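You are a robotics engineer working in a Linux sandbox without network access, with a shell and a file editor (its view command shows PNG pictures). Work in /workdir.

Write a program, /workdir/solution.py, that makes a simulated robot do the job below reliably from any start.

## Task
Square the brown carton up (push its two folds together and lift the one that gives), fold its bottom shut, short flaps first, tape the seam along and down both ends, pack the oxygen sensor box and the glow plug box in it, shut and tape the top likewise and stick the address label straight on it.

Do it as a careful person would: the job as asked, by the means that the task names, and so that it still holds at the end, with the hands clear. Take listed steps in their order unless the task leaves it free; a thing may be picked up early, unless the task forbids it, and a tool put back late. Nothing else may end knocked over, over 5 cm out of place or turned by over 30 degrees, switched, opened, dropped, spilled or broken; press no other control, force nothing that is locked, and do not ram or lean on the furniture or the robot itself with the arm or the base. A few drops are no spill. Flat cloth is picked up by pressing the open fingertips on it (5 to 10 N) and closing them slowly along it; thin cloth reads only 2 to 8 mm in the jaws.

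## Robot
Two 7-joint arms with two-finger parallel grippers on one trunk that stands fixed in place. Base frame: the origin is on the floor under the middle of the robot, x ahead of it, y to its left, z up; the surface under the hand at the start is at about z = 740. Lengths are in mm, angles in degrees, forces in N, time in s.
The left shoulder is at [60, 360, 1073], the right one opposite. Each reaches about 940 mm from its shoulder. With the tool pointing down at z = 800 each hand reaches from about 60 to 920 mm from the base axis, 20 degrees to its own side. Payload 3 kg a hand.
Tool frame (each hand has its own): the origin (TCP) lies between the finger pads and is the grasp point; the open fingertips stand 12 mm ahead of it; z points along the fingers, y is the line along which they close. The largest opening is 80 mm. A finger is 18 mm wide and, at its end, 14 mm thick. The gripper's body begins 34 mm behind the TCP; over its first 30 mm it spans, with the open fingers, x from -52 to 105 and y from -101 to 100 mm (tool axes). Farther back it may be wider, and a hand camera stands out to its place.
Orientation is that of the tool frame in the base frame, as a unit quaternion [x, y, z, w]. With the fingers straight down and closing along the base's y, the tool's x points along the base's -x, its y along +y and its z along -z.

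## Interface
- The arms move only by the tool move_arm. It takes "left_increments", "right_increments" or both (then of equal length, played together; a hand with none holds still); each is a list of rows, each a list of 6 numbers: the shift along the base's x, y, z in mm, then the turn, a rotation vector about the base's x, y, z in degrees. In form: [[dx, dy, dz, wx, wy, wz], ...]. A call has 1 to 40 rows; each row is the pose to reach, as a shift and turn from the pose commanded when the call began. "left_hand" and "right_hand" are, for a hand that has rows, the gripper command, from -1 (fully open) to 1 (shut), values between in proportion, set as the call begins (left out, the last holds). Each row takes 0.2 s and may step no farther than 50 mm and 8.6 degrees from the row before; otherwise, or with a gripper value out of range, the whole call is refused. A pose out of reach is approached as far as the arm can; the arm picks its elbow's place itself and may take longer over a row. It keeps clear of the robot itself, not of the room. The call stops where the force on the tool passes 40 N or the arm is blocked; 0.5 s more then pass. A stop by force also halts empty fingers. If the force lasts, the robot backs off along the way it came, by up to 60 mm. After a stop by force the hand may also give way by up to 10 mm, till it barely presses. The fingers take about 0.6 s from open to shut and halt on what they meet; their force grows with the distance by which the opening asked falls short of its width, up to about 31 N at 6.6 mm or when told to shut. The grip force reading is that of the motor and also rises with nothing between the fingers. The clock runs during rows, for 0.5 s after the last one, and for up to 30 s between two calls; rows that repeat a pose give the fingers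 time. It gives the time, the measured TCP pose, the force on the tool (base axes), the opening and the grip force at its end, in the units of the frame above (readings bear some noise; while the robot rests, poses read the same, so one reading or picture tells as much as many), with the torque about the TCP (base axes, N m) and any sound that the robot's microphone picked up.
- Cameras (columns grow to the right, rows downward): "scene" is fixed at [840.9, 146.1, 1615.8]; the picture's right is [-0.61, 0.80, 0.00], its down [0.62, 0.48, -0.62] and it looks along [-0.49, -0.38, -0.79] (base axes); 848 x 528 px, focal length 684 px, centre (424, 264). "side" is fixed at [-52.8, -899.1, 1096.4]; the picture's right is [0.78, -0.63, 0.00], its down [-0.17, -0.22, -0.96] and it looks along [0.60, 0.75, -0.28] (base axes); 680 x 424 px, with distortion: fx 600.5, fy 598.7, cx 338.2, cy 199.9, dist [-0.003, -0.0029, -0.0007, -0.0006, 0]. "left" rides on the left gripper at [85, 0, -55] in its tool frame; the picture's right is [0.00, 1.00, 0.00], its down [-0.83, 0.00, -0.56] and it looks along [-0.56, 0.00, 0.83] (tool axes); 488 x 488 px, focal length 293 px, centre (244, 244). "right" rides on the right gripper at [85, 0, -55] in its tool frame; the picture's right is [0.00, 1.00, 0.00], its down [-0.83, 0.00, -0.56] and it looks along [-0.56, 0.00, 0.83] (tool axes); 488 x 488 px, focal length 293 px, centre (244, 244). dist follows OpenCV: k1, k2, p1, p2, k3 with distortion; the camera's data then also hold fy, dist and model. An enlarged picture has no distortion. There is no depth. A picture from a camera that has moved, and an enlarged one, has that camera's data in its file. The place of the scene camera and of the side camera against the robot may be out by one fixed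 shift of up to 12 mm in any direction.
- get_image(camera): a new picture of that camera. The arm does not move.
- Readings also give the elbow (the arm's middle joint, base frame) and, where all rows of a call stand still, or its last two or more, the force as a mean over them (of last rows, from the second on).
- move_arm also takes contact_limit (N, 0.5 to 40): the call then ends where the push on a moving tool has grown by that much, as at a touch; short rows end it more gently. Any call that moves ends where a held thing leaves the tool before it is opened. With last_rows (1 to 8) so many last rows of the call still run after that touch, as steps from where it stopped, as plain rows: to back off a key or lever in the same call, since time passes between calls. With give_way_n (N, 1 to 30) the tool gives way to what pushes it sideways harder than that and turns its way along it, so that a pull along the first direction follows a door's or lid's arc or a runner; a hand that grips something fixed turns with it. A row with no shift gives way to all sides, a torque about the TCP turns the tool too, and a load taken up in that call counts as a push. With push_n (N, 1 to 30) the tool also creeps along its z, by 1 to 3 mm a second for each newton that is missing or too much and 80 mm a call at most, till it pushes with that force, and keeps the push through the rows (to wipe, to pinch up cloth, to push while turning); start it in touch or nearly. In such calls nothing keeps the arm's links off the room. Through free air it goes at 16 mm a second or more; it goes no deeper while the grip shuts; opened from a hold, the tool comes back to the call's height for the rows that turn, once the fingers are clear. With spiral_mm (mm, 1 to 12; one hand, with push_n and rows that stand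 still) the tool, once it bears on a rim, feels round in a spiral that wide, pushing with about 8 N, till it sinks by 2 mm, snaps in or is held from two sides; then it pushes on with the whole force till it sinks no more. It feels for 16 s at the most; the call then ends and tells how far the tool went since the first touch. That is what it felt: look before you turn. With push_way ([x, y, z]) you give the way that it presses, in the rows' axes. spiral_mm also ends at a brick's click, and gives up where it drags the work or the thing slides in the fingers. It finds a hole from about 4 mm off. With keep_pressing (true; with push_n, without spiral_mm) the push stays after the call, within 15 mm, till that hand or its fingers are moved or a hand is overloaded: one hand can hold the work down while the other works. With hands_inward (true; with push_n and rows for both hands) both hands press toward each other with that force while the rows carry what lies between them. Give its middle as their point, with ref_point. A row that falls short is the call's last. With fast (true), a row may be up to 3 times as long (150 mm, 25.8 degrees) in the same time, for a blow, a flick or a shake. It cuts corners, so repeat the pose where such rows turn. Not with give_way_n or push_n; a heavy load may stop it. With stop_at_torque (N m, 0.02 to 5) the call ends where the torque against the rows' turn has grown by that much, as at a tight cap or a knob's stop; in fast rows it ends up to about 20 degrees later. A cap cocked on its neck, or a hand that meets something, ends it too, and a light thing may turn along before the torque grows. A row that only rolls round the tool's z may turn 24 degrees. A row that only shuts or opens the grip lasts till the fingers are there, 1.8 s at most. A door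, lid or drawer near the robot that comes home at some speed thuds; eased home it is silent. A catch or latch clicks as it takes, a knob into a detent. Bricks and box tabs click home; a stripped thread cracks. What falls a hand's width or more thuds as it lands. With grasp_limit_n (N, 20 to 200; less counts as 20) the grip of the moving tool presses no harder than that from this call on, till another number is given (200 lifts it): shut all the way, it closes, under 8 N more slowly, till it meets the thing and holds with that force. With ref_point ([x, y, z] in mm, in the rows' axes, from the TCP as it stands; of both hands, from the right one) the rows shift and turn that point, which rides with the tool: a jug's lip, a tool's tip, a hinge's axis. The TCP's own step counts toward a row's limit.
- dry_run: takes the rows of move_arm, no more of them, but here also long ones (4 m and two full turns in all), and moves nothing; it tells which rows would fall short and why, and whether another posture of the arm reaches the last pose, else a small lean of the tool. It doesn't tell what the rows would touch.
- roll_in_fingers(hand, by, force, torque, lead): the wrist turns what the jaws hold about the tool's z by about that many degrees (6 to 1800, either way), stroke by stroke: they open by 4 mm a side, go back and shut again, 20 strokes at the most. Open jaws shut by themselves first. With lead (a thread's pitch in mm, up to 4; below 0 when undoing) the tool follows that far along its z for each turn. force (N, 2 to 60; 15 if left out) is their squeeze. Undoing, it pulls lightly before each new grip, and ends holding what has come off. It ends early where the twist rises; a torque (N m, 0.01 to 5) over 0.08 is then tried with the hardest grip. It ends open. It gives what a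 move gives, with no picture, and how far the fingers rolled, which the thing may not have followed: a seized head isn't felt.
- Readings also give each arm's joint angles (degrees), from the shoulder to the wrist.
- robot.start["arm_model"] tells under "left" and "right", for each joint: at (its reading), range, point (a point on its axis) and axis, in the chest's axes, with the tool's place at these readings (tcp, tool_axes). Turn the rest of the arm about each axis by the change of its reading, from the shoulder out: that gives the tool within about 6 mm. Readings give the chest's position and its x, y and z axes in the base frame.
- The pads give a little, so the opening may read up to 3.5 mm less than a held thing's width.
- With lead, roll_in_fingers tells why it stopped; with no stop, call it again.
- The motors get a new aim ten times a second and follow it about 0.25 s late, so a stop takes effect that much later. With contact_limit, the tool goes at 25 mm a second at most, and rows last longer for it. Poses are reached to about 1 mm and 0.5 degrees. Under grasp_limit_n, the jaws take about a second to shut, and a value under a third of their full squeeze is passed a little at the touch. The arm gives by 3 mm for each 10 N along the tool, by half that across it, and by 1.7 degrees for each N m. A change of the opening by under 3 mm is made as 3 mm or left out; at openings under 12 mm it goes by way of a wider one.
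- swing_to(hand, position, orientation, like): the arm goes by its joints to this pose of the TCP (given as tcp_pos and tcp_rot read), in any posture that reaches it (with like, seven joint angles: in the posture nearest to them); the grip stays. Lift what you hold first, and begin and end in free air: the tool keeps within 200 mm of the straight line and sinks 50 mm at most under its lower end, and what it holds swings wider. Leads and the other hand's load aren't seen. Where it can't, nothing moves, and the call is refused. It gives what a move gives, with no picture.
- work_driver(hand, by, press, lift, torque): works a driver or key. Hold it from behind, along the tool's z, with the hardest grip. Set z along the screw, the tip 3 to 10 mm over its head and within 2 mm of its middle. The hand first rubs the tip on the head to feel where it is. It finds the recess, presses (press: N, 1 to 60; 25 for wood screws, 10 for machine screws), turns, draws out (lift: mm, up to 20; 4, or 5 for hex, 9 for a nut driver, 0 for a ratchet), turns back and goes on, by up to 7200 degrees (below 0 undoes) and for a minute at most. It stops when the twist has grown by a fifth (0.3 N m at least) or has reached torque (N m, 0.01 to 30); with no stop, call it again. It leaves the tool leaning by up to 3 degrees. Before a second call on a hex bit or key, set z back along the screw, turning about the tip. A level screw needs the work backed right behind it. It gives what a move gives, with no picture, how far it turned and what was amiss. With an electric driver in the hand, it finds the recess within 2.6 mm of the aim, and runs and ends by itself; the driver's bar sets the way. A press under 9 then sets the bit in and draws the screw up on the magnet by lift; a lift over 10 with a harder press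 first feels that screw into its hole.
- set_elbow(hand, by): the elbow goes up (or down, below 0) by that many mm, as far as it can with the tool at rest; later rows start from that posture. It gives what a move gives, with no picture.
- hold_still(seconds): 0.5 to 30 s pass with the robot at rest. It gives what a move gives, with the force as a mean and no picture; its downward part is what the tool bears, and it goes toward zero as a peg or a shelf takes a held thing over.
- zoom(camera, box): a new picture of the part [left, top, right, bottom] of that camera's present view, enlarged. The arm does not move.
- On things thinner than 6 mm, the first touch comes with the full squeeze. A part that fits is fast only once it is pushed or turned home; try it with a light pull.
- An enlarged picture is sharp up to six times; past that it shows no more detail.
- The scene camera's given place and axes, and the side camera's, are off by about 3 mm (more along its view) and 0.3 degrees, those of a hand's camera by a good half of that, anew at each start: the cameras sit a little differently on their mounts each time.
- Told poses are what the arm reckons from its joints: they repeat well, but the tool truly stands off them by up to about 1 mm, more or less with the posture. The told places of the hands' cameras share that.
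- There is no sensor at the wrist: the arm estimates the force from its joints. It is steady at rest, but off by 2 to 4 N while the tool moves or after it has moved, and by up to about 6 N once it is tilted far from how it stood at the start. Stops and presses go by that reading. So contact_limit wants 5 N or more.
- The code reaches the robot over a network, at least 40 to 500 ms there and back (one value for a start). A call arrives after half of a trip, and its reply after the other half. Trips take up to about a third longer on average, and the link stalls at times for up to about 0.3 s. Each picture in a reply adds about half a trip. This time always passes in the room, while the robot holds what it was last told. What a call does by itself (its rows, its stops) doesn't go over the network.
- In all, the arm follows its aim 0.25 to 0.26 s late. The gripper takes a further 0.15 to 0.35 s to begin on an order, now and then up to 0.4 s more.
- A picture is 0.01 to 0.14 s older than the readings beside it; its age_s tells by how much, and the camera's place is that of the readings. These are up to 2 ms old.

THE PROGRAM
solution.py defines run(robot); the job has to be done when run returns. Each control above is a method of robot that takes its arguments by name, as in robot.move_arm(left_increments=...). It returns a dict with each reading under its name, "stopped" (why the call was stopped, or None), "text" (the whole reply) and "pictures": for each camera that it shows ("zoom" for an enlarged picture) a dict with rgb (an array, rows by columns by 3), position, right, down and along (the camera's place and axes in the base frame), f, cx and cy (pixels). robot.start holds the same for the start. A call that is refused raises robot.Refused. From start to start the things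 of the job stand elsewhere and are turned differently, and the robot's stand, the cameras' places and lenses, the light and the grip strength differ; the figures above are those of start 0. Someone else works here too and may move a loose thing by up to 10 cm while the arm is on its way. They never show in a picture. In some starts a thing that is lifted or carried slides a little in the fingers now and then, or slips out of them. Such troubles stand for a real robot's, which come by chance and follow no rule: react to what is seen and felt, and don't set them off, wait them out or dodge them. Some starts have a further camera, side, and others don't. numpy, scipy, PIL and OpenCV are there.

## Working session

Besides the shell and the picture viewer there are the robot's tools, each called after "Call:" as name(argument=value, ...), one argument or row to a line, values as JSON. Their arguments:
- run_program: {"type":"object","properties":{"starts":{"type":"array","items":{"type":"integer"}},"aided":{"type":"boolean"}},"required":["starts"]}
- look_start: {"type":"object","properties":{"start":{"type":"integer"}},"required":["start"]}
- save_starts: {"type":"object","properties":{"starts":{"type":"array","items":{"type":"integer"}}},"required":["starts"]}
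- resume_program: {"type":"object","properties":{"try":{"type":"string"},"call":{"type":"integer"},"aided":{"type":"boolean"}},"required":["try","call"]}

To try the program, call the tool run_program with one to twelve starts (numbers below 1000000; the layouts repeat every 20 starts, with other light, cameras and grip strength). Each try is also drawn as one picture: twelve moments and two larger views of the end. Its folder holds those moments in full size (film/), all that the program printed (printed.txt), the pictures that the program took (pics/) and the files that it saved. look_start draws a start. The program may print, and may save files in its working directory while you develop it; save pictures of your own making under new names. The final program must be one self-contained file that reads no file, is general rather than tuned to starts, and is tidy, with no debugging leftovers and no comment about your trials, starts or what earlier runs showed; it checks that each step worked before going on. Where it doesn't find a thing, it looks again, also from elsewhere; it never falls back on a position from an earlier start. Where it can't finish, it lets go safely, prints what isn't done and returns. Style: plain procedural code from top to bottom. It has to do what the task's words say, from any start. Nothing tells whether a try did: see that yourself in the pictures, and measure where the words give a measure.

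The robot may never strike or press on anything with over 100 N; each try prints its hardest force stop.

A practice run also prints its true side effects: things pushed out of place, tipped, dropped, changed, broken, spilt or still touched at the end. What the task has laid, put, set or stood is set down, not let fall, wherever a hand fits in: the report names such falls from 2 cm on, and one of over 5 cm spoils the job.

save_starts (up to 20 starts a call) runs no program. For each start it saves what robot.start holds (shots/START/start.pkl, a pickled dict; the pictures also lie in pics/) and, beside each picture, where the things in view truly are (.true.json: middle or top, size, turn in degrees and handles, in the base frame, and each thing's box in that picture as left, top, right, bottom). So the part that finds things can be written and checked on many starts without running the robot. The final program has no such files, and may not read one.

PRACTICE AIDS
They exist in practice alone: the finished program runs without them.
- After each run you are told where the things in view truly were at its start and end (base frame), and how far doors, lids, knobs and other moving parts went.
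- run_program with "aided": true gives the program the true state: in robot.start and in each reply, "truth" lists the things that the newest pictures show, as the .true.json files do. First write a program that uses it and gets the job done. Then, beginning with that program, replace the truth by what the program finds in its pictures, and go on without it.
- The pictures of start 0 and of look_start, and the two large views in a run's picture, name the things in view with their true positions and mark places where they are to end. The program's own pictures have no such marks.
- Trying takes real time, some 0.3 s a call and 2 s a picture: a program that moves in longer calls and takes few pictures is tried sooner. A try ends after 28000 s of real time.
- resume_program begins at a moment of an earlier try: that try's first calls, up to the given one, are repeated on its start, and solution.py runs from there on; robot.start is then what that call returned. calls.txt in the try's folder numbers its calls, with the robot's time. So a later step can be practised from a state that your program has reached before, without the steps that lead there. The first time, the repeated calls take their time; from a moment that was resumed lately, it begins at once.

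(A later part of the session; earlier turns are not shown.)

```bash
cd /workdir && cat src/1_core.py src/2_arms.py
```

```text
"""Erect, tape, pack, shut and label a carton with two arms.

Poses are 4 x 4 matrices in the base frame (mm). Each two-handed stroke is laid out in the
carton's own frame; a model of the arms then picks the place on the table where it fits.
"""
import itertools

import cv2
import numpy as np
from scipy.optimize import minimize
from scipy.spatial.transform import Rotation

X, Y, Z = np.eye(3)
HANDS = ('left', 'right')
SIDE = {'left': 1, 'right': -1}
TABLE = 740.0
GIVE = 0.28       # mm by which an arm yields to each newton

bot = {}      # the robot, its last reply, the poses commanded and what the hands hold
world = {}    # where things were last seen


class Trouble(Exception):
    """A step did not go as it should."""


# ------------------------------------------------------------------ geometry
def sin(degrees):
    return np.sin(np.radians(degrees))


def cos(degrees):
    return np.cos(np.radians(degrees))


def unit(v):
    return np.asarray(v, float) / np.linalg.norm(v)


def shift(v):
    T = np.eye(4)
    T[:3, 3] = v
    return T


def turn(axis, degrees):
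    T = np.eye(4)
    T[:3, :3] = Rotation.from_rotvec(np.radians(degrees) * np.asarray(axis, float)).as_matrix()
    return T


def place(x, y, degrees, height=0.0):
    return shift((x, y, TABLE + height)) @ turn(Z, degrees)


def tool(at, fingers, camera):
    """The tool pose at a point, with the fingers one way and the camera's side toward another."""
    T = shift(at)
    T[:3, 2] = unit(fingers)
    T[:3, 1] = unit(np.cross(fingers, camera))
    T[:3, 0] = np.cross(T[:3, 1], T[:3, 2])
    return T


def raised(T, by):
    return shift(Z * by) @ T


def azimuth(T):
    return np.degrees(np.arctan2(T[..., 1, 0], T[..., 0, 0]))


def apply(T, points):
    return points @ np.swapaxes(T[..., :3, :3], -1, -2) + T[..., None, :3, 3]


def twist(a, b):
    """The turn from pose a to pose b, as a rotation vector in degrees."""
    return np.degrees(Rotation.from_matrix(b[..., :3, :3] @ np.swapaxes(a[..., :3, :3], -1, -2)).as_rotvec())


def apart(a, b):
    return np.linalg.norm(a[:3, 3] - b[:3, 3]) + 2 * np.linalg.norm(twist(a, b))


def blend(a, b, part):
    T = np.array(a)
    T[..., :3, :3] = Rotation.from_rotvec(np.radians(twist(a, b)) * part).as_matrix() @ a[..., :3, :3]
    T[..., :3, 3] += (b[..., :3, 3] - a[..., :3, 3]) * part
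    return T


def filled(path, step, swivel):
    """The path with poses put in between; each of its entries is a stack of poses."""
    rows = [path[0]]
    for a, b in zip(path, path[1:]):
        way = np.linalg.norm(b[..., :3, 3] - a[..., :3, 3], axis=-1).max()
        count = int(np.ceil(max(1, way / step, np.linalg.norm(twist(a, b), axis=-1).max() / swivel)))
        rows += [blend(a, b, k / count) for k in range(1, count + 1)]
    return rows


# ------------------------------------------------------------------ moving
def call(control, **arguments):
    reply = getattr(bot['robot'], control)(**arguments)
    if 'left_tcp_pos' in reply:
        bot['reply'] = reply
    return reply


def reading(hand, name):
    return np.array(bot['reply'][hand + '_' + name], float)


def measured(hand):
    T = shift(reading(hand, 'tcp_pos'))
    T[:3, :3] = Rotation.from_quat(reading(hand, 'tcp_rot')).as_matrix()
    return T


def move(paths, speed=50.0, swivel=25.0, opening=None, **options):
    """Take the hands through their poses together, at no more than speed mm/s and swivel degrees/s."""
    hands = list(paths)
    keys = np.stack([[bot[h], *np.reshape(paths[h], (-1, 4, 4))] for h in hands], axis=1)
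    rows = filled(keys, speed / 5, swivel / 5)[1:]
    size = min(40, int(850 / swivel))
    for first in range(0, len(rows), size):
        part = np.array(rows[first:first + size])
        for i, h in enumerate(hands):
            shifts = part[:, i, :3, 3] - bot[h][:3, 3]
            options[h + '_increments'] = np.hstack([shifts, twist(bot[h], part[:, i])]).round(3).tolist()
            if opening is not None:
                options[h + '_hand'] = 1 - opening / 40
        reply = call('move_arm', **options)
        short = 'out of reach' in reply['text']
        for i, h in enumerate(hands):
            bot[h] = measured(h) if reply['stopped'] or short or 'push_n' in options else part[-1, i]
            if 'push_n' in options and not reply['stopped']:
                bot[h][:3, 3] += np.array(options.get('push_way', bot[h][:3, 2])) * options['push_n'] * GIVE
        if reply['stopped'] and 'as much as was asked' in reply['stopped']:
            return True
        if reply['stopped'] or short:
            raise Trouble(reply['stopped'] or 'a pose was out of reach')
    return False


def stroke(frame, paths, rows=slice(None), **options):
    """Play some of the poses of a stroke that is laid out in a frame."""
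    return move({h: frame @ np.array(p)[rows] for h, p in paths.items()}, **options)


def feel_way(frame, paths, rows, limit=12, **options):
    """Play poses where nothing should be in the way."""
    if stroke(frame, paths, rows, contact_limit=limit, **options):
        raise Trouble('a hand met something in its way')


def nudge(hands, way, **options):
    return move({h: shift(way) @ bot[h] for h in hands}, **options)


def jaws(hands, opening, **options):
    move({h: [bot[h]] * 4 for h in hands}, opening=opening, **options)


def close_on(hands, name, thinnest, thickest, force=200):
    jaws(hands, 0, grasp_limit_n=force)
    jaws(hands, 0)
    if not all(thinnest < reading(h, 'opening') < thickest for h in hands):
        raise Trouble('%s is not between the fingers' % name)


# ------------------------------------------------------------------ a model of the arms
# Balls (x, y, z, radius) that cover a hand in its tool frame; the first four are its fingers.
HAND = np.array([(0, y, z, r) for y, z, r in ((-27, 2, 10), (27, 2, 10), (-33, -20, 12), (33, -20, 12))]
                + [(0, y, -52, 18) for y in range(-84, 85, 24)] + [(0, y, -76, 25) for y in range(-76, 77, 38)]
                + [(-39, 0, -60, 15), (-39, 0, -72, 15), (100, 0, -67, 19), (65, 0, -80, 14), (0, 0, -135, 48),
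                   (15, 68, -132, 27), (15, -68, -132, 27), (0, 0, -195, 52), (0, 0, -235, 54)], float)
NO_LOAD = np.zeros((0, 4))
USUAL_JOINTS = np.array([0, 0, 0, 120, 0, 60, -45.0])
REST = np.array([-20, -20, 0, 120, 0, 80, -20.0])


def load_arms(start):
    chest, axes = np.array(start['chest position']), np.array(start['chest axes']).T
    for h in HANDS:
        model = start['arm_model'][h]
        axis = np.array([unit(axes @ a) for a in model['axis']])
        tip = shift(chest + axes @ model['tcp'])
        tip[:3, :3] = Rotation.from_matrix(axes @ np.array(model['tool_axes']).T).as_matrix()
        bot[h, 'arm'] = dict(at=np.array(model['at']), range=np.array(model['range']).T, axis=axis, tip=tip,
                             point=np.array(model['point']) @ axes.T + chest,
                             cross=np.array([np.cross(np.eye(3), a) for a in axis]))


def forward(hand, joints):
    """Tool poses, joint points and joint axes for rows of joint angles."""
    arm = bot[hand, 'arm']
    angle = (joints - arm['at'])[..., None, None]
    turns = np.eye(3) + sin(angle) * arm['cross'] + (1 - cos(angle)) * (arm['cross'] @ arm['cross'])
    T = np.tile(np.eye(4), (len(joints), 1, 1))
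    points, axes = np.zeros((2, len(joints), 7, 3))
    for i in range(7):
        points[:, i], axes[:, i] = T[:, :3, :3] @ arm['point'][i] + T[:, :3, 3], T[:, :3, :3] @ arm['axis'][i]
        T[:, :3, :3] = T[:, :3, :3] @ turns[:, i]
        T[:, :3, 3] = points[:, i] - T[:, :3, :3] @ arm['point'][i]
    return T @ arm['tip'], points, axes


def inverse(hand, joints, goals, rounds):
    """The least joint motion toward the goals, and by how many mm they are still missed."""
    low, high = bot[hand, 'arm']['range']
    for i in range(rounds + 1):
        T, points, axes = forward(hand, joints)
        M = goals[:, :3, :3] @ np.swapaxes(T[:, :3, :3], 1, 2)
        spin = (M - np.swapaxes(M, 1, 2))[:, [2, 0, 1], [1, 2, 0]] / 2
        size = np.linalg.norm(spin, axis=1) + 1e-9
        spin *= (np.arctan2(size, (np.trace(M, axis1=1, axis2=2) - 1) / 2) / size)[:, None]
        error = np.hstack([(goals[:, :3, 3] - T[:, :3, 3]) / 1000, spin])
        if i == rounds:
            return joints, np.linalg.norm(error * [1000, 1000, 1000, 200, 200, 200], axis=1)
        J = np.concatenate([np.cross(axes, T[:, None, :3, 3] - points) / 1000, axes], axis=2)
        for _ in range(2):
            change = np.degrees(J @ np.linalg.solve(np.swapaxes(J, 1, 2) @ J + 1e-5 * np.eye(6), error[..., None]))[..., 0]
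            J = J * ~((joints <= low) & (change < 0) | (joints >= high) & (change > 0))[..., None]
        change *= np.minimum(1, 30 / (np.abs(change).max(axis=1, keepdims=True) + 1e-9))
        joints = np.clip(joints + change, low, high)


def balls(hand, joints, load=NO_LOAD):
    """Balls that cover hand, load and arm (the six last are its fixed stand), for joint angles of any shape."""
    T, P, A = forward(hand, joints.reshape(-1, 7))
    ahead = A[:, 4] * np.sign(np.sum(A[:, 4] * (P[:, 4] - P[:, 3]), axis=1, keepdims=True))
    links = [(P[:, 4] - ahead * d - A[:, 5] * s * SIDE[hand], r) for d, s, r in
             ((0, 0, 58), (0, 70, 58), (65, 90, 34), (120, 82, 32), (175, 50, 48), (230, 0, 60), (310, 0, 60))]
    links += [(P[:, 3] + A[:, 3] * s, 62) for s in (-55, 55)] + [(P[:, 0] + (P[:, 2] - P[:, 0]) * t, 62) for t in (0.85, 0.6)]
    links += [(P[:, 0] + (P[:, 2] - P[:, 0]) * 0.35, 62)] + [(P[:, 1] + A[:, 1] * s, 62) for s in (-92, 92)]
    links += [(P[:, 0] - Z * d, r) for d, r in ((0, 62), (95, 64), (200, 75))]
    held = np.vstack([HAND, load])
    middles = np.concatenate([apply(T, held[:, :3]), np.stack([c for c, r in links], axis=1)], axis=1)
    radii = np.r_[held[:, 3], [r for c, r in links]]
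    return middles.reshape(*joints.shape[:-1], -1, 3), radii


def gap(a, b):
    """The least distance between two sets of balls."""
    square = (a[0] ** 2).sum(-1)[..., :, None] + (b[0] ** 2).sum(-1)[..., None, :] - 2 * a[0] @ np.swapaxes(b[0], -1, -2)
    return (np.sqrt(np.maximum(square, 0)) - a[1][:, None] - b[1]).min(axis=(-1, -2))


def clearance(middles, radii, ignore=()):
    """The least distance of balls from the things that stand on the table."""
    least = np.full(middles.shape[:-2], 1000.0)
    for name, blocks in world['blocks'].items():
        for T, half in blocks if name not in ignore else ():
            out = np.abs((middles - T[:3, 3]) @ T[:3, :3]) - half
            distance = np.linalg.norm(np.maximum(out, 0), axis=-1) + np.minimum(out.max(axis=-1), 0)
            least = np.minimum(least, (distance - radii).min(axis=-1))
    return least


def lack(have, want):
    """A cost that is nil where there is as much room as wanted, and 10 where there is none."""
    return 10 * (np.maximum(want - have, 0) / want) ** 2


def other(hand):
    return HANDS[1 - HANDS.index(hand)]


def arm_now(hand):
    return balls(hand, reading(hand, 'joint angles'), bot[hand, 'load'])


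def follow(hand, rows, seeds, ignore=('carton',), load=NO_LOAD, beside=None):
    """For each column of rows of tool poses: the cost of the best posture that follows it, and its joint angles."""
    count = rows.shape[1]
    spread = np.random.default_rng(bot['failures']).uniform(-1, 1, (seeds, 7)) * [50, 20, 50, 20, 110, 30, 0]
    spread[:2] = 0
    spread[:, 6] = np.resize([-75, 75], seeds)
    joints = np.tile(USUAL_JOINTS + spread, (count, 1))
    joints[:, 0] += np.repeat(np.degrees(np.arctan2(360 - rows[0, :, 1, 3] * SIDE[hand], rows[0, :, 0, 3])), seeds)
    goals = np.repeat(rows, seeds, axis=1)
    joints, miss = inverse(hand, joints, goals[0], 18)
    track = [joints]
    for goal in goals[1:]:
        joints, missed = inverse(hand, joints, goal, 3)
        miss = np.maximum(miss, missed)
        track.append(joints)
    track = np.array(track)
    low, high = bot[hand, 'arm']['range']
    cost = 10 * np.maximum(miss - 1, 0) + lack(np.minimum(track - low, high - track).min(axis=(0, 2)), 10)
    cost += np.maximum(np.abs(np.diff(track, axis=0, prepend=track[:1])).max(axis=(0, 2)) - 25, 0) / 2
    cost += np.abs(track[..., [0, 2]]).max(axis=(0, 2)) / 100
    alive = np.flatnonzero(cost < 100)
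    if len(alive):
        stand, rooms = arm_now(other(hand)), []
        for i, joints in enumerate(track[:, alive]):
            middles, radii = balls(hand, joints, load)
            moving, height = (middles[:, :-6], radii[:-6]), middles[..., 2] - radii - TABLE
            rooms.append([lack(clearance(*moving, ignore), 15), lack(height[:, 4:len(HAND)].min(axis=1), 15),
                          lack(height[:, -17:-8].min(axis=1), 50), lack(gap(moving, (stand[0][-6:], stand[1][-6:])) - 15, 35),
                          lack(gap((middles[:, :-15], radii[:-15]), (middles[:, -6:], radii[-6:])) - 12, 28)])
            if beside is not None:
                rooms[-1].append(lack(gap(moving, (beside[0][i, alive // seeds], beside[1])) + (5 if i else -12), 20))
        cost[alive] += np.max(rooms, axis=0).sum(axis=0)
    best = np.arange(count) * seeds + cost.reshape(count, seeds).argmin(axis=1)
    return cost[best], track[:, best]


def rehearse(paths, seeds=4, loads={}, **options):
    """The cost of playing paths together, and the joint angles. A path's entries are poses or stacks of alternatives.

    Each arm in turn picks its posture beside that of the other."""
    hands = list(paths)
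    keys = np.concatenate([np.reshape(paths[h], (len(paths[h]), -1, 4, 4)) for h in hands], axis=1)
    rows = np.split(np.array(filled(keys, 70, 16)), len(hands), axis=1)
    costs, tracks, beside = {}, {}, None
    for h, own in list(zip(hands, rows)) * len(hands):
        costs[h], tracks[h] = follow(h, own, seeds, load=loads.get(h, NO_LOAD), beside=beside, **options)
        beside = balls(h, tracks[h], loads.get(h, NO_LOAD))
    return sum(costs.values()), tracks


def in_frames(frames, paths):
    """A stroke put into each of several frames."""
    return {h: np.asarray(frames) @ np.array(p)[:, None] for h, p in paths.items()}


def efforts(options, lay_out, **how):
    """The cost of the stroke that each of several options gives."""
    strokes = [lay_out(option) for option in options]
    return rehearse({h: np.stack([s[h] for s in strokes], axis=1) for h in strokes[0]}, **how)[0]


def easiest(options, lay_out, **how):
    return options[int(np.argmin(efforts(options, lay_out, **how)))]


# ------------------------------------------------------------------ going from one stroke to the next
def swing(hand, joints, halvings=2):
    """Go to a posture by the joints; a swing that is refused as a whole is tried in halves."""
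    T = forward(hand, joints[None])[0][0]
    try:
        reply = call('swing_to', hand=hand, position=T[:3, 3].tolist(), like=joints.tolist(),
                     orientation=Rotation.from_matrix(T[:3, :3]).as_quat().tolist())
    except bot['robot'].Refused:
        if not halvings:
            raise
        swing(hand, (reading(hand, 'joint angles') + joints) / 2, halvings - 1)
        return swing(hand, joints, halvings - 1)
    bot[hand] = measured(hand)
    if reply['stopped']:
        raise Trouble(reply['stopped'])


def room_on_way(legs):
    """The least room that swings by the joints, one after the other, leave to the things and the other arm."""
    now = {h: reading(h, 'joint angles') for h in HANDS}
    least = []
    for hand, joints in legs:
        middles, radii = balls(hand, np.linspace(now[hand], joints, 20), bot[hand, 'load'])
        moving = middles[:, :-6], radii[:-6]
        room = np.minimum(clearance(*moving), gap(moving, balls(other(hand), now[other(hand)], bot[other(hand), 'load'])) + 20)
        least.append(np.minimum(room, (moving[0][..., 2] - moving[1]).min(axis=1) - TABLE)[1:].min())
        now[hand] = joints
    return min(least)


def travel(goals):
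    """Swing the arms to postures, directly where there is room, else by way of their rest."""
    direct = [[(h, goals[h]) for h in order] for order in itertools.permutations(goals)]
    detours = [[(h, REST) for h in first] + legs
               for first in (['left'], ['right'], HANDS, HANDS[::-1]) for legs in direct]
    routes = [legs for legs in direct + detours if all(h in goals or not bot[h, 'busy'] for h, joints in legs)]
    refusal = None
    for _ in range(4):
        legs = routes.pop(int(np.argmax([min(room_on_way(legs), 35) for legs in routes])))
        try:
            for hand, joints in legs:
                if np.abs(joints - reading(hand, 'joint angles')).max() > 1:
                    swing(hand, joints)
            return
        except bot['robot'].Refused as error:
            refusal = error
            if not routes:
                break
    raise Trouble('no way for the arm: %s' % refusal)


def park(*hands):
    travel({h: REST for h in hands})


def take_up(frame, paths, **how):
    """Bring the hands to the start of a stroke, in postures that can play all of it."""
    cost, tracks = rehearse(in_frames([frame], paths), seeds=40, **how)
    if cost[0] > 60:
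        raise Trouble('the arms have no room for this')
    goals = {h: track[0, 0] for h, track in tracks.items()}
    for h in HANDS:
        if h not in goals and not bot[h, 'busy'] and gap(balls(other(h), tracks[other(h)]), arm_now(h)).min() < 60:
            goals[h] = REST
    travel(goals)
    stroke(frame, paths, slice(1), speed=100)
```

```bash
cd /workdir && sed -n 1,330p src/5_steps.py
```

```text
# ------------------------------------------------------------------ choosing where to work
def rim_points(half, middle=(0, 0)):
    sides = np.linspace(-1, 1, 9)
    return np.array([(middle[0] + half[0] * a, middle[1] + half[1] * b, 12)
                     for a in sides for b in sides if max(abs(a), abs(b)) == 1])


def best_place(azimuths, strokes, means, footprint, support, height=0.0, loads={}):
    """The place near the carton where it stands free and the arms can play all the strokes, and the one that brings it there.

    A stroke may be given as a list of ways to play it."""
    here, strokes = world['carton'], [ways if isinstance(ways, list) else [ways] for ways in strokes]
    swept = footprint if world['stance'] == 'lying' else rim_points(HALF)
    to_pack = [name for name in BOXES if name in world['blocks'] and world['stance'] == 'upright']

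    def best_of(places, seeds):
        frames = np.array([here] + places)
        away = np.arange(len(frames)) > 0
        cost = 1.5 * away + np.linalg.norm(frames[:, :3, 3] - here[:3, 3], axis=1) / 150
        cost += np.linalg.norm(twist(here, frames), axis=1) / 60
        on_way = np.array([blend(np.broadcast_to(here, frames.shape), frames, part / 8) for part in range(1, 8)])
        cost += lack(clearance(apply(on_way, swept), 0, ('carton',)).min(axis=0), 10)
        cost += lack(clearance(apply(frames, footprint), 0, ('carton',)), 25)
        for name in to_pack:
            out = np.abs(apply(np.linalg.inv(frames) @ world[name], BOX_ROOM)) - HALF
            cost += 2 * lack(np.linalg.norm(np.maximum(out, 0), axis=-1).min(axis=1), 65)
        feet = apply(frames, support)
        cost += lack((feet[..., 0] - world['edge'][0] - world['edge'][1] * feet[..., 1]).min(axis=1), 20)
        for ways in strokes:
            for poses in in_frames(raised(frames, height), ways[0]).values():
                alive = cost < 30
                cost[alive] += lack(clearance(apply(poses[:, alive], HAND[:, :3]), HAND[:, 3], ('carton',)).min(axis=0), 12) / 2
        for ways in [*strokes, [means]]:
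            alive = np.argsort(cost)[:700]
            alive = alive[cost[alive] < cost[alive[0]] + 25]
            frames, cost, away = frames[alive], cost[alive], away[alive]
            costs = [rehearse(in_frames(raised(frames, height), paths), seeds, loads if ways is strokes[0] else {})[0]
                     for paths in ways]
            cost += np.min(costs, axis=0) * (away | (ways[0] is not means))
        return frames[cost.argmin()]
    rough = best_of([place(*figures) for figures in itertools.product(range(320, 721, 20), range(-380, 1, 25), azimuths)], 4)
    return best_of([shift((x, y, 0)) @ rough @ turn(Z, a)
                    for x, y, a in itertools.product((-10, 0, 10), range(-24, 25, 12), (-3, 0, 3))], 10)


# ------------------------------------------------------------------ the steps
def at_height(paths, height):
    return {h: [raised(T, height) for T in path] for h, path in paths.items()}


def find_lying():
    return find_carton('lying'), world['figures'][0]


def find_standing(height):
    """The frame in the middle of the standing carton's walls."""
    return raised(find_carton('bottom up' if height == RIM else 'upright'), height)


def note_flaps(short, long):
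    note_carton(world['carton'], world['stance'], short, short, long, long, 0)


def approach(frame, paths, **how):
    """Bring the hands to the start of a stroke on the carton, and see that it has not been moved meanwhile."""
    take_up(frame, paths, **how)
    if any(carton_has_moved(photo(h)) for h in paths if not bot[h, 'busy'] and reading(h, 'opening') > 75):
        raise Trouble('the carton has been moved')


def first_look():
    views = survey(*FINDERS)
    guesses = [(*(p[:2] + np.array([cos(a), sin(a)]) * WIDTH / 2), a)
               for p in patches(views, 'brown', 0, 30000) for a in range(10, 180, 20)]
    if not guesses:
        raise Trouble('could not find the carton')
    note_carton(place(*fit_carton(views, lambda: lying_shape(2), guesses, ())[0]), 'lying', 2)


def slide(paths, end):
    """Press on the carton with both hands and slide it over the table."""
    start = world['carton']
    approach(start, paths)
    stroke(start, paths, slice(1, 2), speed=150, opening=50)
    stroke(start, paths, slice(2, 3))
    stroke(start, paths, slice(3, 4), speed=10)
    move({h: [bot[h]] * 4 for h in HANDS}, push_n=7)
    move({h: [end @ np.linalg.inv(start) @ bot[h]] for h in HANDS}, swivel=12, push_n=7)
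    stroke(end, paths, slice(1, None, -1), speed=100)
    note_carton(end, world['stance'], *world['figures'])


def open_walls(frame, angle):
    """Push the folds together and lift the one that gives; then the right hand alone overbends the walls."""
    frame = frame @ shift(X * drift(angle))
    paths, further = squaring(angle, min(10 + 1.3 * bot['failures'], 12.6)), overbending()
    approach(frame, paths)
    stroke(frame, paths, slice(1, 2), speed=150, opening=40)
    stroke(frame, paths, slice(2, 3), speed=40)
    stroke(frame, paths, slice(3, 4), speed=15)
    if angle < 8:
        stroke(frame, paths, slice(4, 9), speed=30)
        if np.linalg.norm(reading('right', 'force')) > 18:
            stroke(frame, paths, slice(7, 1, -1), speed=30)
            raise Trouble('the carton tilted and did not open')
    stroke(frame, paths, slice(9 if angle < 8 else 4, None), speed=40)
    for _ in range(2):
        nudge(['right'], Z * 0, push_n=18, push_way=[0, 0, -1], keep_pressing=True)
    move({'left': [frame @ shift(way) @ paths['left'][-1] for way in ((20, 0, 10), (50, 0, 90), (130, 0, 240))]}, speed=100)
    bot['right'] = frame @ further['right'][0]
    stroke(frame, further, slice(1, 3), speed=35, push_n=15, push_way=[0, 0, -1])
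    stroke(frame, further, slice(3, 5), speed=12, push_n=15, push_way=[0, 0, -1])
    call('hold_still', seconds=10 if angle < 8 else 30)
    stroke(frame, further, slice(5, -2), speed=20)
    stroke(frame, further, slice(-2, None), speed=100)
    note_carton(frame @ shift(-X * drift(90)), 'lying', 90)


def square_up():
    """Open the flat carton where there is room, measure its walls and trim them to square."""
    frame, angle = find_lying()
    if angle < 8:
        angle, squared = 2, shift(-X * drift(90))
        flat = rim_points(((LENGTH + WIDTH) / 2, RIM), (-WIDTH / 2, 0))
        strokes = [squaring(), overbending(), standing_up(squared, squared)]
        goal = best_place(np.arange(67.5, 121, 7.5), strokes, flat_press(), flat, rim_points((LENGTH / 2, 70)))
        if apart(frame, goal) > 1:
            slide(flat_press(), goal)
            frame = find_lying()[0]
    if angle < 87:
        open_walls(frame, angle)
        frame, angle = find_lying()
    for _ in range(3):
        if 1.2 < abs(angle - 90) < 15:
            paths = trimming(angle)
            approach(frame, paths)
            stroke(frame, paths, slice(1, 2), speed=120, opening=40)
            stroke(frame, paths, slice(2, 5), speed=15)
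            stroke(frame, paths, slice(5, None), speed=120)
            frame, angle = find_lying()
    if abs(angle - 90) > 3:
        raise Trouble('the walls stand at %.0f degrees' % angle)
    look_round()


def roll_carton(paths):
    """Play a stroke that rolls the carton over between the fingertips."""
    approach(np.eye(4), paths)
    move({h: p[1] for h, p in paths.items()}, speed=80, opening=45)
    stroke(np.eye(4), paths, slice(2, 3))
    stroke(np.eye(4), paths, slice(3, 4), speed=15)
    stroke(np.eye(4), paths, slice(4, -4), speed=75, swivel=20)
    stroke(np.eye(4), paths, slice(-4, -2), speed=25)
    stroke(np.eye(4), paths, slice(-2, None), speed=100)


def stand_bottom_up():
    if bot['failures']:
        find_carton('lying', 'bottom up')
    if world['stance'] == 'lying':
        paths = standing_up(np.eye(4), np.eye(4))
        end = best_place(np.arange(67.5, 121, 7.5), [at_height(pinching(), RIM)], paths, rim_points(HALF), rim_points(HALF))
        roll_carton(standing_up(world['carton'], end))
        note_carton(end, 'bottom up', 0, 0, 0, 0, 0)
        find_carton('bottom up', 'lying')
    if world['stance'] == 'lying':
        raise Trouble('the carton still lies on its side')


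def carry(end, height, spread):
    """Carry the open carton by its long flaps to a place."""
    *bent, skew = world['figures'][2:]

    def lay_out(option):
        return carrying(raised(world['carton'], height), raised(end, height), *option, spread, skew if abs(skew) > 2 else 0, bent)
    paths = lay_out(easiest(list(itertools.product((1, -1), (85, 62, 100, -85))), lay_out))
    approach(np.eye(4), paths)
    stroke(np.eye(4), paths, slice(1, 2), speed=120, opening=80)
    feel_way(np.eye(4), paths, slice(2, 3))
    close_on(HANDS, 'a flap', 1.5, 8)
    stroke(np.eye(4), paths, slice(3, 6), speed=60, swivel=20)
    stroke(np.eye(4), paths, slice(6, -1), speed=25, swivel=15)
    note_carton(end, world['stance'], *world['figures'])
    jaws(HANDS, 80)
    stroke(np.eye(4), paths, slice(-1, None), speed=120)


def spread_long_flaps(height, *further):
    """Bring the carton to where the short flaps can be folded, and bend the long ones out of the hands' way."""
    if bot['failures']:
        find_standing(height)
    strokes = [short_flap_folding(1), pinching(True), *further]
    carry(best_place(np.arange(40, 76, 5), strokes, pinching(), rim_points(HALF), rim_points(HALF), height), height, True)


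def fold_short_flaps(height):
    """Both hands must feel their flap push back."""
    if bot['failures']:
        spread_long_flaps(height)
    frame, paths = find_standing(height), short_flap_folding(1)
    approach(frame, paths)
    stroke(frame, paths, slice(1, 2), speed=120, opening=80)
    stroke(frame, paths, slice(2, 10))
    flat = {h: reading(h, 'force') for h in HANDS}
    stroke(frame, paths, slice(10, 15), speed=20)
    pushes = [(flat[h] - reading(h, 'force')) @ frame[:3, 0] * SIDE[h] for h in HANDS]
    call('hold_still', seconds=1 + 3 * bot['failures'])
    stroke(frame, paths, slice(15, -1), speed=30)
    stroke(frame, paths, slice(-1, None), speed=150)
    if min(pushes) < 3:
        raise Trouble('a finger missed its short flap')
    find_standing(height)
    note_carton(world['carton'], world['stance'], 90, 90, *world['figures'][2:])


def fold_long_flaps(height):
    """Bring the carton to where it can be taped, and fold."""
    if bot['failures']:
        fold_short_flaps(height)
    goal = best_place(np.arange(12, 49, 4), [taping_paths(), long_flap_folding()], pinching(),
                      rim_points(HALF), rim_points((90, 50)), height, {'right': GUN_LOAD})
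    if apart(goal, world['carton']) > 1:
        carry(goal, height, False)
    frame, paths = find_standing(height), long_flap_folding()
    approach(frame, paths)
    stroke(frame, paths, slice(1, 2), speed=120, opening=80)
    feel_way(frame, paths, slice(2, 9), 18)
    stroke(frame, paths, slice(9, 11), speed=20)
    call('hold_still', seconds=6)
    stroke(frame, paths, slice(11, -1), speed=30)
    stroke(frame, paths, slice(-1, None), speed=150)
    note_flaps(90, 50)


def come_over(name, plan):
    """Bring the open hand over a thing, and lower while its camera shows the thing where it was; gives the stroke."""
    for _ in range(4):
        paths = plan()
        (hand, poses), = paths.items()
        take_up(world[name], paths, ignore=(name,))
        jaws([hand], 80)
        for row in range(2):
            expected = world[name]
            feel_way(expected, paths, slice(row, row + 1))
            found = FINDERS[name]([photo(hand)])
            if found is None or apart(found @ poses[2], expected @ poses[2]) > 20:
                break
            world[name] = blend(expected, found, 0.5) if row else found
        else:
            return paths
        stroke(expected, paths, slice(1), speed=120)
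        if found is None:
            survey(name)
        else:
            world[name] = found
    raise Trouble('could not get over the ' + name)


def pick_up(hand, name, load, pose, home):
    """Note what the hand now holds and where it belongs, and lift it from the pose."""
    bot[hand, 'busy'], bot[hand, 'load'], bot[hand, 'home'] = name, load, home
    world['blocks'].pop(name, None)
    stroke(np.eye(4), picking(pose, hand), slice(1, None, -1), speed=100)


def release(hand, opening=80):
    jaws([hand], opening, grasp_limit_n=200)
    bot[hand, 'busy'], bot[hand, 'load'] = None, NO_LOAD


def set_down(hand, pose):
    """Lower what the hand holds until it rests at about that pose, let go and rise."""
    move({hand: raised(pose, -8)}, speed=15, contact_limit=7)
    release(hand, max(reading(hand, 'opening') + 2 * BOX_PLAY, 56))
    stroke(np.eye(4), picking(pose, hand), slice(1, 2), speed=60)
    stroke(np.eye(4), picking(pose, hand), slice(1), speed=90, opening=80)


def put_back(hand):
    """Set what the hand holds down where it belongs."""
    name, paths = bot[hand, 'busy'], picking(bot[hand, 'home'], hand)
    take_up(np.eye(4), paths, loads={hand: bot[hand, 'load']}, ignore=())
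    move({hand: raised(bot[hand, 'home'], 20)}, speed=90)
    set_down(hand, bot[hand, 'home'])
    found = FINDERS[name]([photo(hand)])
    if found is not None:
        world[name] = found


def over_gun(paths):
    rest = world['gun rest']
    come_over('tape gun', lambda: paths)
    if world['gun rest'] != rest:
        raise Trouble('the tape gun rests another way than it seemed to')
    return world['tape gun']


def topple_gun():
    paths = toppling(world['gun rest'])
    frame = over_gun(paths)
    world['gun rest'] = None
    feel_way(frame, paths, slice(2, 3), opening=24)
    stroke(frame, paths, slice(3, 4), speed=30)
    stroke(frame, paths, slice(4, None), speed=100, opening=80)
    survey('tape gun')


def turn_gun_over():
    def lay_out(goal):
        return {'right': world['tape gun'] @ turning_over(np.linalg.solve(world['tape gun'], goal))['right']}
    goal = easiest([world['home'] @ turn(Z, a) for a in (0, 180)], lay_out, ignore=('tape gun',))
    over_gun(turning_over(np.linalg.solve(world['tape gun'], goal)))
    paths = lay_out(goal)
    world['gun rest'] = None
    feel_way(np.eye(4), paths, slice(2, 3))
    close_on(['right'], 'the handle', 18, 27, 20)
    stroke(np.eye(4), paths, slice(3, -1))
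    release('right')
    stroke(np.eye(4), paths, slice(-1, None), speed=100)
    survey('tape gun')


def take_gun():
    """A gun that has fallen is first brought to lie on its plate again."""
    if world['gun rest'] is None:
        survey('tape gun')
    if world['gun rest'] in ('on its roll', 'on its back'):
        topple_gun()
```

```bash
cd /workdir && sed -n 330,650p src/5_steps.py
```

```text
        topple_gun()
    if world['gun rest'] == 'plate up':
        turn_gun_over()
    if world['gun rest'] != 'plate down':
        raise Trouble('the tape gun does not lie on its plate')
    paths = picking(GUN_PICK, 'right')
    frame = over_gun(paths)
    feel_way(frame, paths, slice(2, 3))
    world['gun rest'] = None
    close_on(['right'], 'the handle', 18, 27)
    pick_up('right', 'tape gun', GUN_LOAD, frame @ GUN_PICK, world.setdefault('home', frame) @ GUN_PICK)


def bear_down(force):
    """Step the gun down until it presses with a force; gives the reading from before it touched."""
    nudge(['right'], Z * -1, speed=15)
    free, push = reading('right', 'force')[2], 0
    for _ in range(14):
        nudge(['right'], Z * (-2 if push < force - 4 else -1))
        push = reading('right', 'force')[2] - free
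        if push > force:
            return free
    raise Trouble('the roller does not meet the carton')


def lay_tape(frame):
    """Lay one strip from end to end and cut it."""
    legs, slip, sink = taping(), np.eye(4), 0.0

    def play(name, speed, **options):
        holds, guns = legs[name]
        paths = {'left': [holding(*key) for key in holds], 'right': [gun_at(*key) @ slip for key in guns]}
        stroke(frame, {h: path for h, path in paths.items() if path}, speed=speed, **options)

    def roll_on(name):
        """Tape sticks only under a firm push, so the height is set anew after each short stretch."""
        nonlocal sink
        for key in legs[name][1]:
            step = np.clip(0.3 * (9.5 + free - reading('right', 'force')[2]), -2, 2)
            sink += step
            move({'right': [raised(bot['right'], -step), raised(frame @ gun_at(*key) @ slip, -sink)]}, speed=30)
    approach(frame, taping_paths(), loads={'right': GUN_LOAD})
    play('astride', 60, opening=80)
    play('hold', 30, opening=14)
    play('to wall', 80)
    play('up', 25)
    free = bear_down(7)
    slip = np.linalg.solve(frame @ gun_at(*legs['on top'][1][0]), bot['right'])
    roll_on('first part')
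    play('make way', 120)
    roll_on('second part')
    play('come back', 100)
    play('hold again', 25)
    roll_on('third part')
    play('down', 25)
    play('cut', 30, swivel=12)
    play('leave', 80)


def gun_is_home():
    if world['gun rest'] is None:
        survey('tape gun')
    return world['gun rest'] == 'plate down' and apart(world['tape gun'], world['home']) < 30


def tape(height):
    """A strip that has a gap or misses an end is gone over with another."""
    frame, strips = find_standing(height), world['strips']
    while not (strips.get(height) and is_taped(frame)):
        if strips.get(height) == 3:
            print('the tape may not cover all of the seam')
            break
        take_gun()
        lay_tape(frame)
        strips[height] = strips.get(height, 0) + 1
        put_back('right')
        frame = find_standing(height)
    if not gun_is_home():
        take_gun()
        put_back('right')
    if not gun_is_home():
        raise Trouble('the tape gun is not in its place')


def turn_on_end():
    start, here = find_carton('bottom up', 'on end'), np.eye(4)
    if world['stance'] == 'bottom up':
        strokes = [turning_on_end(here, here), [righting(lean) for lean in RIGHTING_LEANS]]
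        footprint = rim_points((155, HALF[1]), (18, 0))
        goal = best_place(np.arange(-10, 26, 5), strokes, shut_press(RIM), footprint, rim_points((60, 60)))
        if apart(start, goal) > 1:
            slide(shut_press(RIM), goal)
            start = find_carton('bottom up')
        roll_carton(turning_on_end(start, goal))
        note_carton(goal, 'on end')
        find_carton('on end', 'bottom up')
    if world['stance'] == 'bottom up':
        raise Trouble('the carton still stands bottom up')


def set_upright():
    if bot['failures']:
        find_carton('on end', 'upright')
    if world['stance'] == 'on end':
        frame = world['carton']
        paths = easiest([righting(lean) for lean in RIGHTING_LEANS], lambda paths: {'left': frame @ paths['left']}, seeds=20)
        approach(frame, paths)
        stroke(frame, paths, slice(1, 3), speed=80, opening=50)
        feel_way(frame, paths, slice(3, 4))
        close_on(['left'], 'the flap', 1.5, 8)
        stroke(frame, paths, slice(4, -2), swivel=15)
        note_carton(frame @ shift(X * 50), 'upright', 0, 0, 0, 0, 0)
        jaws(['left'], 50)
        stroke(frame, paths, slice(-2, None), speed=80)
        find_carton('upright', 'on end')
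    if world['stance'] == 'on end':
        raise Trouble('the carton still stands on end')


def open_top():
    look_round()
    spread_long_flaps(HALF[2], packing(BOARD))


def best_grip(name):
    """The cost and the stroke of the plainest grip that suits an arm and leaves the fingers room beside the box's neighbours."""
    options = list(itertools.product((0, 180), (-22, -16, -36), (0, 10, -10, 18, -18)))
    y = BOXES[name][0][1] / 2 + BOX_PLAY + PAD / 2
    fingers = np.array([(0, side * (y + out), z, r) for side in (1, -1) for out, z, r in ((0, 2, 10), (6, -20, 12))])
    choices = []
    for h in HANDS:
        costs = efforts(options, lambda option: picking(world[name] @ box_grip(*option), h), ignore=(name,), loads={h: fingers})
        choices += [(cost + abs(x + 22) / 10 + abs(roll) / 5 + (h == 'right'), h, (end, x, roll))
                    for cost, (end, x, roll) in zip(costs, options)]
    cost, hand, option = min(choices)
    return cost, picking(box_grip(*option), hand)


def plan_picking(name):
    cost, paths = best_grip(name)
    if cost > 10:
        spread_long_flaps(HALF[2], packing(BOARD))
        find_standing(HALF[2])
        cost, paths = best_grip(name)
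    return paths


def is_packed(name, frame, view):
    """Whether the box's colour fills a good part of its own size inside the carton."""
    (length, width, height), colour = BOXES[name]
    level = shift(Z * (BOARD + height + sum(world['packed'].values()) - HALF[2]))
    inside = corners((-LENGTH / 2, -WIDTH / 2, 0), (LENGTH / 2, WIDTH / 2, 0))
    return colour_share(view, colour, [inside], frame @ level) * LENGTH * WIDTH > 0.3 * length * width


def way_in(hand, frame):
    floor = BOARD + sum(world['packed'].values())
    return packing(floor, easiest([1, -1], lambda camera: {hand: frame @ packing(floor, camera)['left']}), hand)


def pack(name):
    """A box that slipped on its way is looked for in the carton first, then on the table."""
    _, width, height = BOXES[name][0]
    frame = find_standing(HALF[2])
    if name not in world['blocks']:
        take_up(frame, way_in('left', frame))
        if is_packed(name, frame, photo('left')):
            world['packed'][name] = height
            return
        survey(name)
    paths = come_over(name, lambda: plan_picking(name))
    (hand, poses), = paths.items()
    frame, grip = raised(world['carton'], HALF[2]), world[name] @ poses[2]
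    inward = way_in(hand, frame)
    feel_way(world[name], paths, slice(2, 3), opening=width + 2 * BOX_PLAY)
    close_on([hand], 'the ' + name, height - 5, width + 8, 20)
    upright = reading(hand, 'opening') > (width + height) / 2
    pick_up(hand, name, BOX_LOAD, grip, grip)
    take_up(frame, inward, loads={hand: BOX_LOAD})
    if move({hand: raised(frame @ inward[hand][2], 14)}, contact_limit=15):
        raise Trouble('the %s met something on its way in' % name)
    set_down(hand, frame @ inward[hand][2])
    if not is_packed(name, frame, photo(hand)):
        raise Trouble('the %s is not where it was put' % name)
    world['packed'][name] = height if upright else width


def find_shut():
    return raised(find_carton('shut'), HALF[2])


def take_label():
    paths, feeder = come_over('feeder', peeling), world['feeder']
    stroke(feeder, paths, slice(2, 3), opening=36)
    feel_way(feeder, paths, slice(3, 5), speed=20)
    stroke(feeder, paths, slice(5, 6), speed=12, opening=0)
    jaws(['right'], 0)
    stroke(feeder, paths, slice(6, None), speed=40)
    bot['right', 'busy'], bot['right', 'load'] = 'label', LABEL_LOAD
    if label_is_on(photo('right'), feeder):
        release('right')
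        raise Trouble('the label is still on the feeder')


def place_for_label():
    find_shut()
    goal = best_place(np.arange(30, 76, 5), [labelling(), smoothing()], shut_press(0),
                      rim_points(HALF), rim_points((90, 50)), HALF[2])
    if apart(goal, world['carton']) > 1:
        slide(shut_press(HALF[2]), goal)
        find_shut()


def stick_label():
    if not bot['right', 'busy']:
        return
    frame, paths = find_shut() if bot['failures'] else raised(world['carton'], HALF[2]), labelling()
    approach(frame, paths, loads={'right': LABEL_LOAD})
    jaws(['left'], 20)
    stroke(frame, paths, slice(1, 2), speed=100)
    stroke(frame, paths, slice(2, 3), speed=25)
    bot['right', 'busy'] = None
    stroke(frame, paths, slice(3, 7), speed=20)
    release('right', 24)
    stroke(frame, paths, slice(7, 9), speed=15)
    stroke(frame, paths, slice(9, None), speed=80)


def smooth_label():
    """Press the label down and see that it lies on the top."""
    frame, paths = find_shut() if bot['failures'] else raised(world['carton'], HALF[2]), smoothing()
    approach(frame, paths)
    stroke(frame, paths, slice(1, 2), speed=60, opening=26)
    stroke(frame, paths, slice(2, -1), speed=20)
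    stroke(frame, paths, slice(-1, None), speed=100)
    label = find_label(look(apply(frame, LABEL_PLACE), 330, bot['failures'] % 3), frame)
    if label is None:
        raise Trouble('the label does not show on the carton')
    print('the label lies %.0f degrees off straight' % abs(azimuth(label)))


def let_go():
    """After a trouble: open the hands and draw them back and up; a box or gun that is still held is put back."""
    call('hold_still', seconds=1.5)
    for h in HANDS:
        bot[h] = measured(h)
        if bot[h, 'busy'] != 'label' and not (bot[h, 'busy'] and reading(h, 'opening') > 15):
            release(h)
    for h in HANDS:
        if bot[h][2, 3] < TABLE + 330:
            back = bot[h] @ shift(Z * (0 if bot[h, 'busy'] else -30))
            try:
                move({h: [back, raised(back, np.clip(TABLE + 330 - back[2, 3], 40, 200))]}, speed=80)
            except Trouble as trouble:
                print('the %s hand drew back only in part: %s' % (h, trouble))
    for h in HANDS:
        if bot[h, 'busy'] not in (None, 'label'):
            put_back(h)


def attempt(step):
    """Every step begins by looking at how things stand, so one that fails is simply begun again."""
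    for bot['failures'] in range(7):
        try:
            if bot['failures']:
                let_go()
                look_round()
            return step()
        except (Trouble, bot['robot'].Refused) as trouble:
            last = trouble
            print('trouble:', trouble)
    raise Trouble(last)


STEPS = [('find the things', first_look),
         ('square the carton', square_up),
         ('stand it bottom up', stand_bottom_up),
         ('open the bottom', lambda: spread_long_flaps(RIM)),
         ('fold the short bottom flaps', lambda: fold_short_flaps(RIM)),
         ('fold the long bottom flaps', lambda: fold_long_flaps(RIM)),
         ('tape the bottom', lambda: tape(RIM)),
         ('turn the carton on end', turn_on_end),
         ('set it upright', set_upright),
         ('open the top', open_top),
         ('pack the oxygen sensor box', lambda: pack('oxygen sensor box')),
         ('pack the glow plug box', lambda: pack('glow plug box')),
         ('fold the short top flaps', lambda: fold_short_flaps(HALF[2])),
         ('fold the long top flaps', lambda: fold_long_flaps(HALF[2])),
         ('tape the top', lambda: tape(HALF[2])),
         ('turn the carton for the label', place_for_label),
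         ('take the label', take_label),
         ('stick the label on', stick_label),
         ('smooth the label', smooth_label)]


def begin(robot):
    bot.update(robot=robot, reply=robot.start, failures=0)
    world.update(blocks={'trunk': [block(np.eye(4), (-400, -130, 0), (-60, 130, 1700))]}, packed={}, strips={})
    load_arms(robot.start)
    for h in HANDS:
        bot[h], bot[h, 'load'], bot[h, 'busy'] = measured(h), NO_LOAD, None


def run(robot):
    begin(robot)
    for done, (name, step) in enumerate(STEPS):
        try:
            attempt(step)
        except Trouble as trouble:
            print('could not %s: %s' % (name, trouble))
            print('not done: ' + ', '.join(name for name, step in STEPS[done:]))
            break
    else:
        print('the carton is packed, taped and labelled')
    try:
        let_go()
        park(*HANDS)
    except (Trouble, robot.Refused) as trouble:
        print('the hands may not be clear:', trouble)
```

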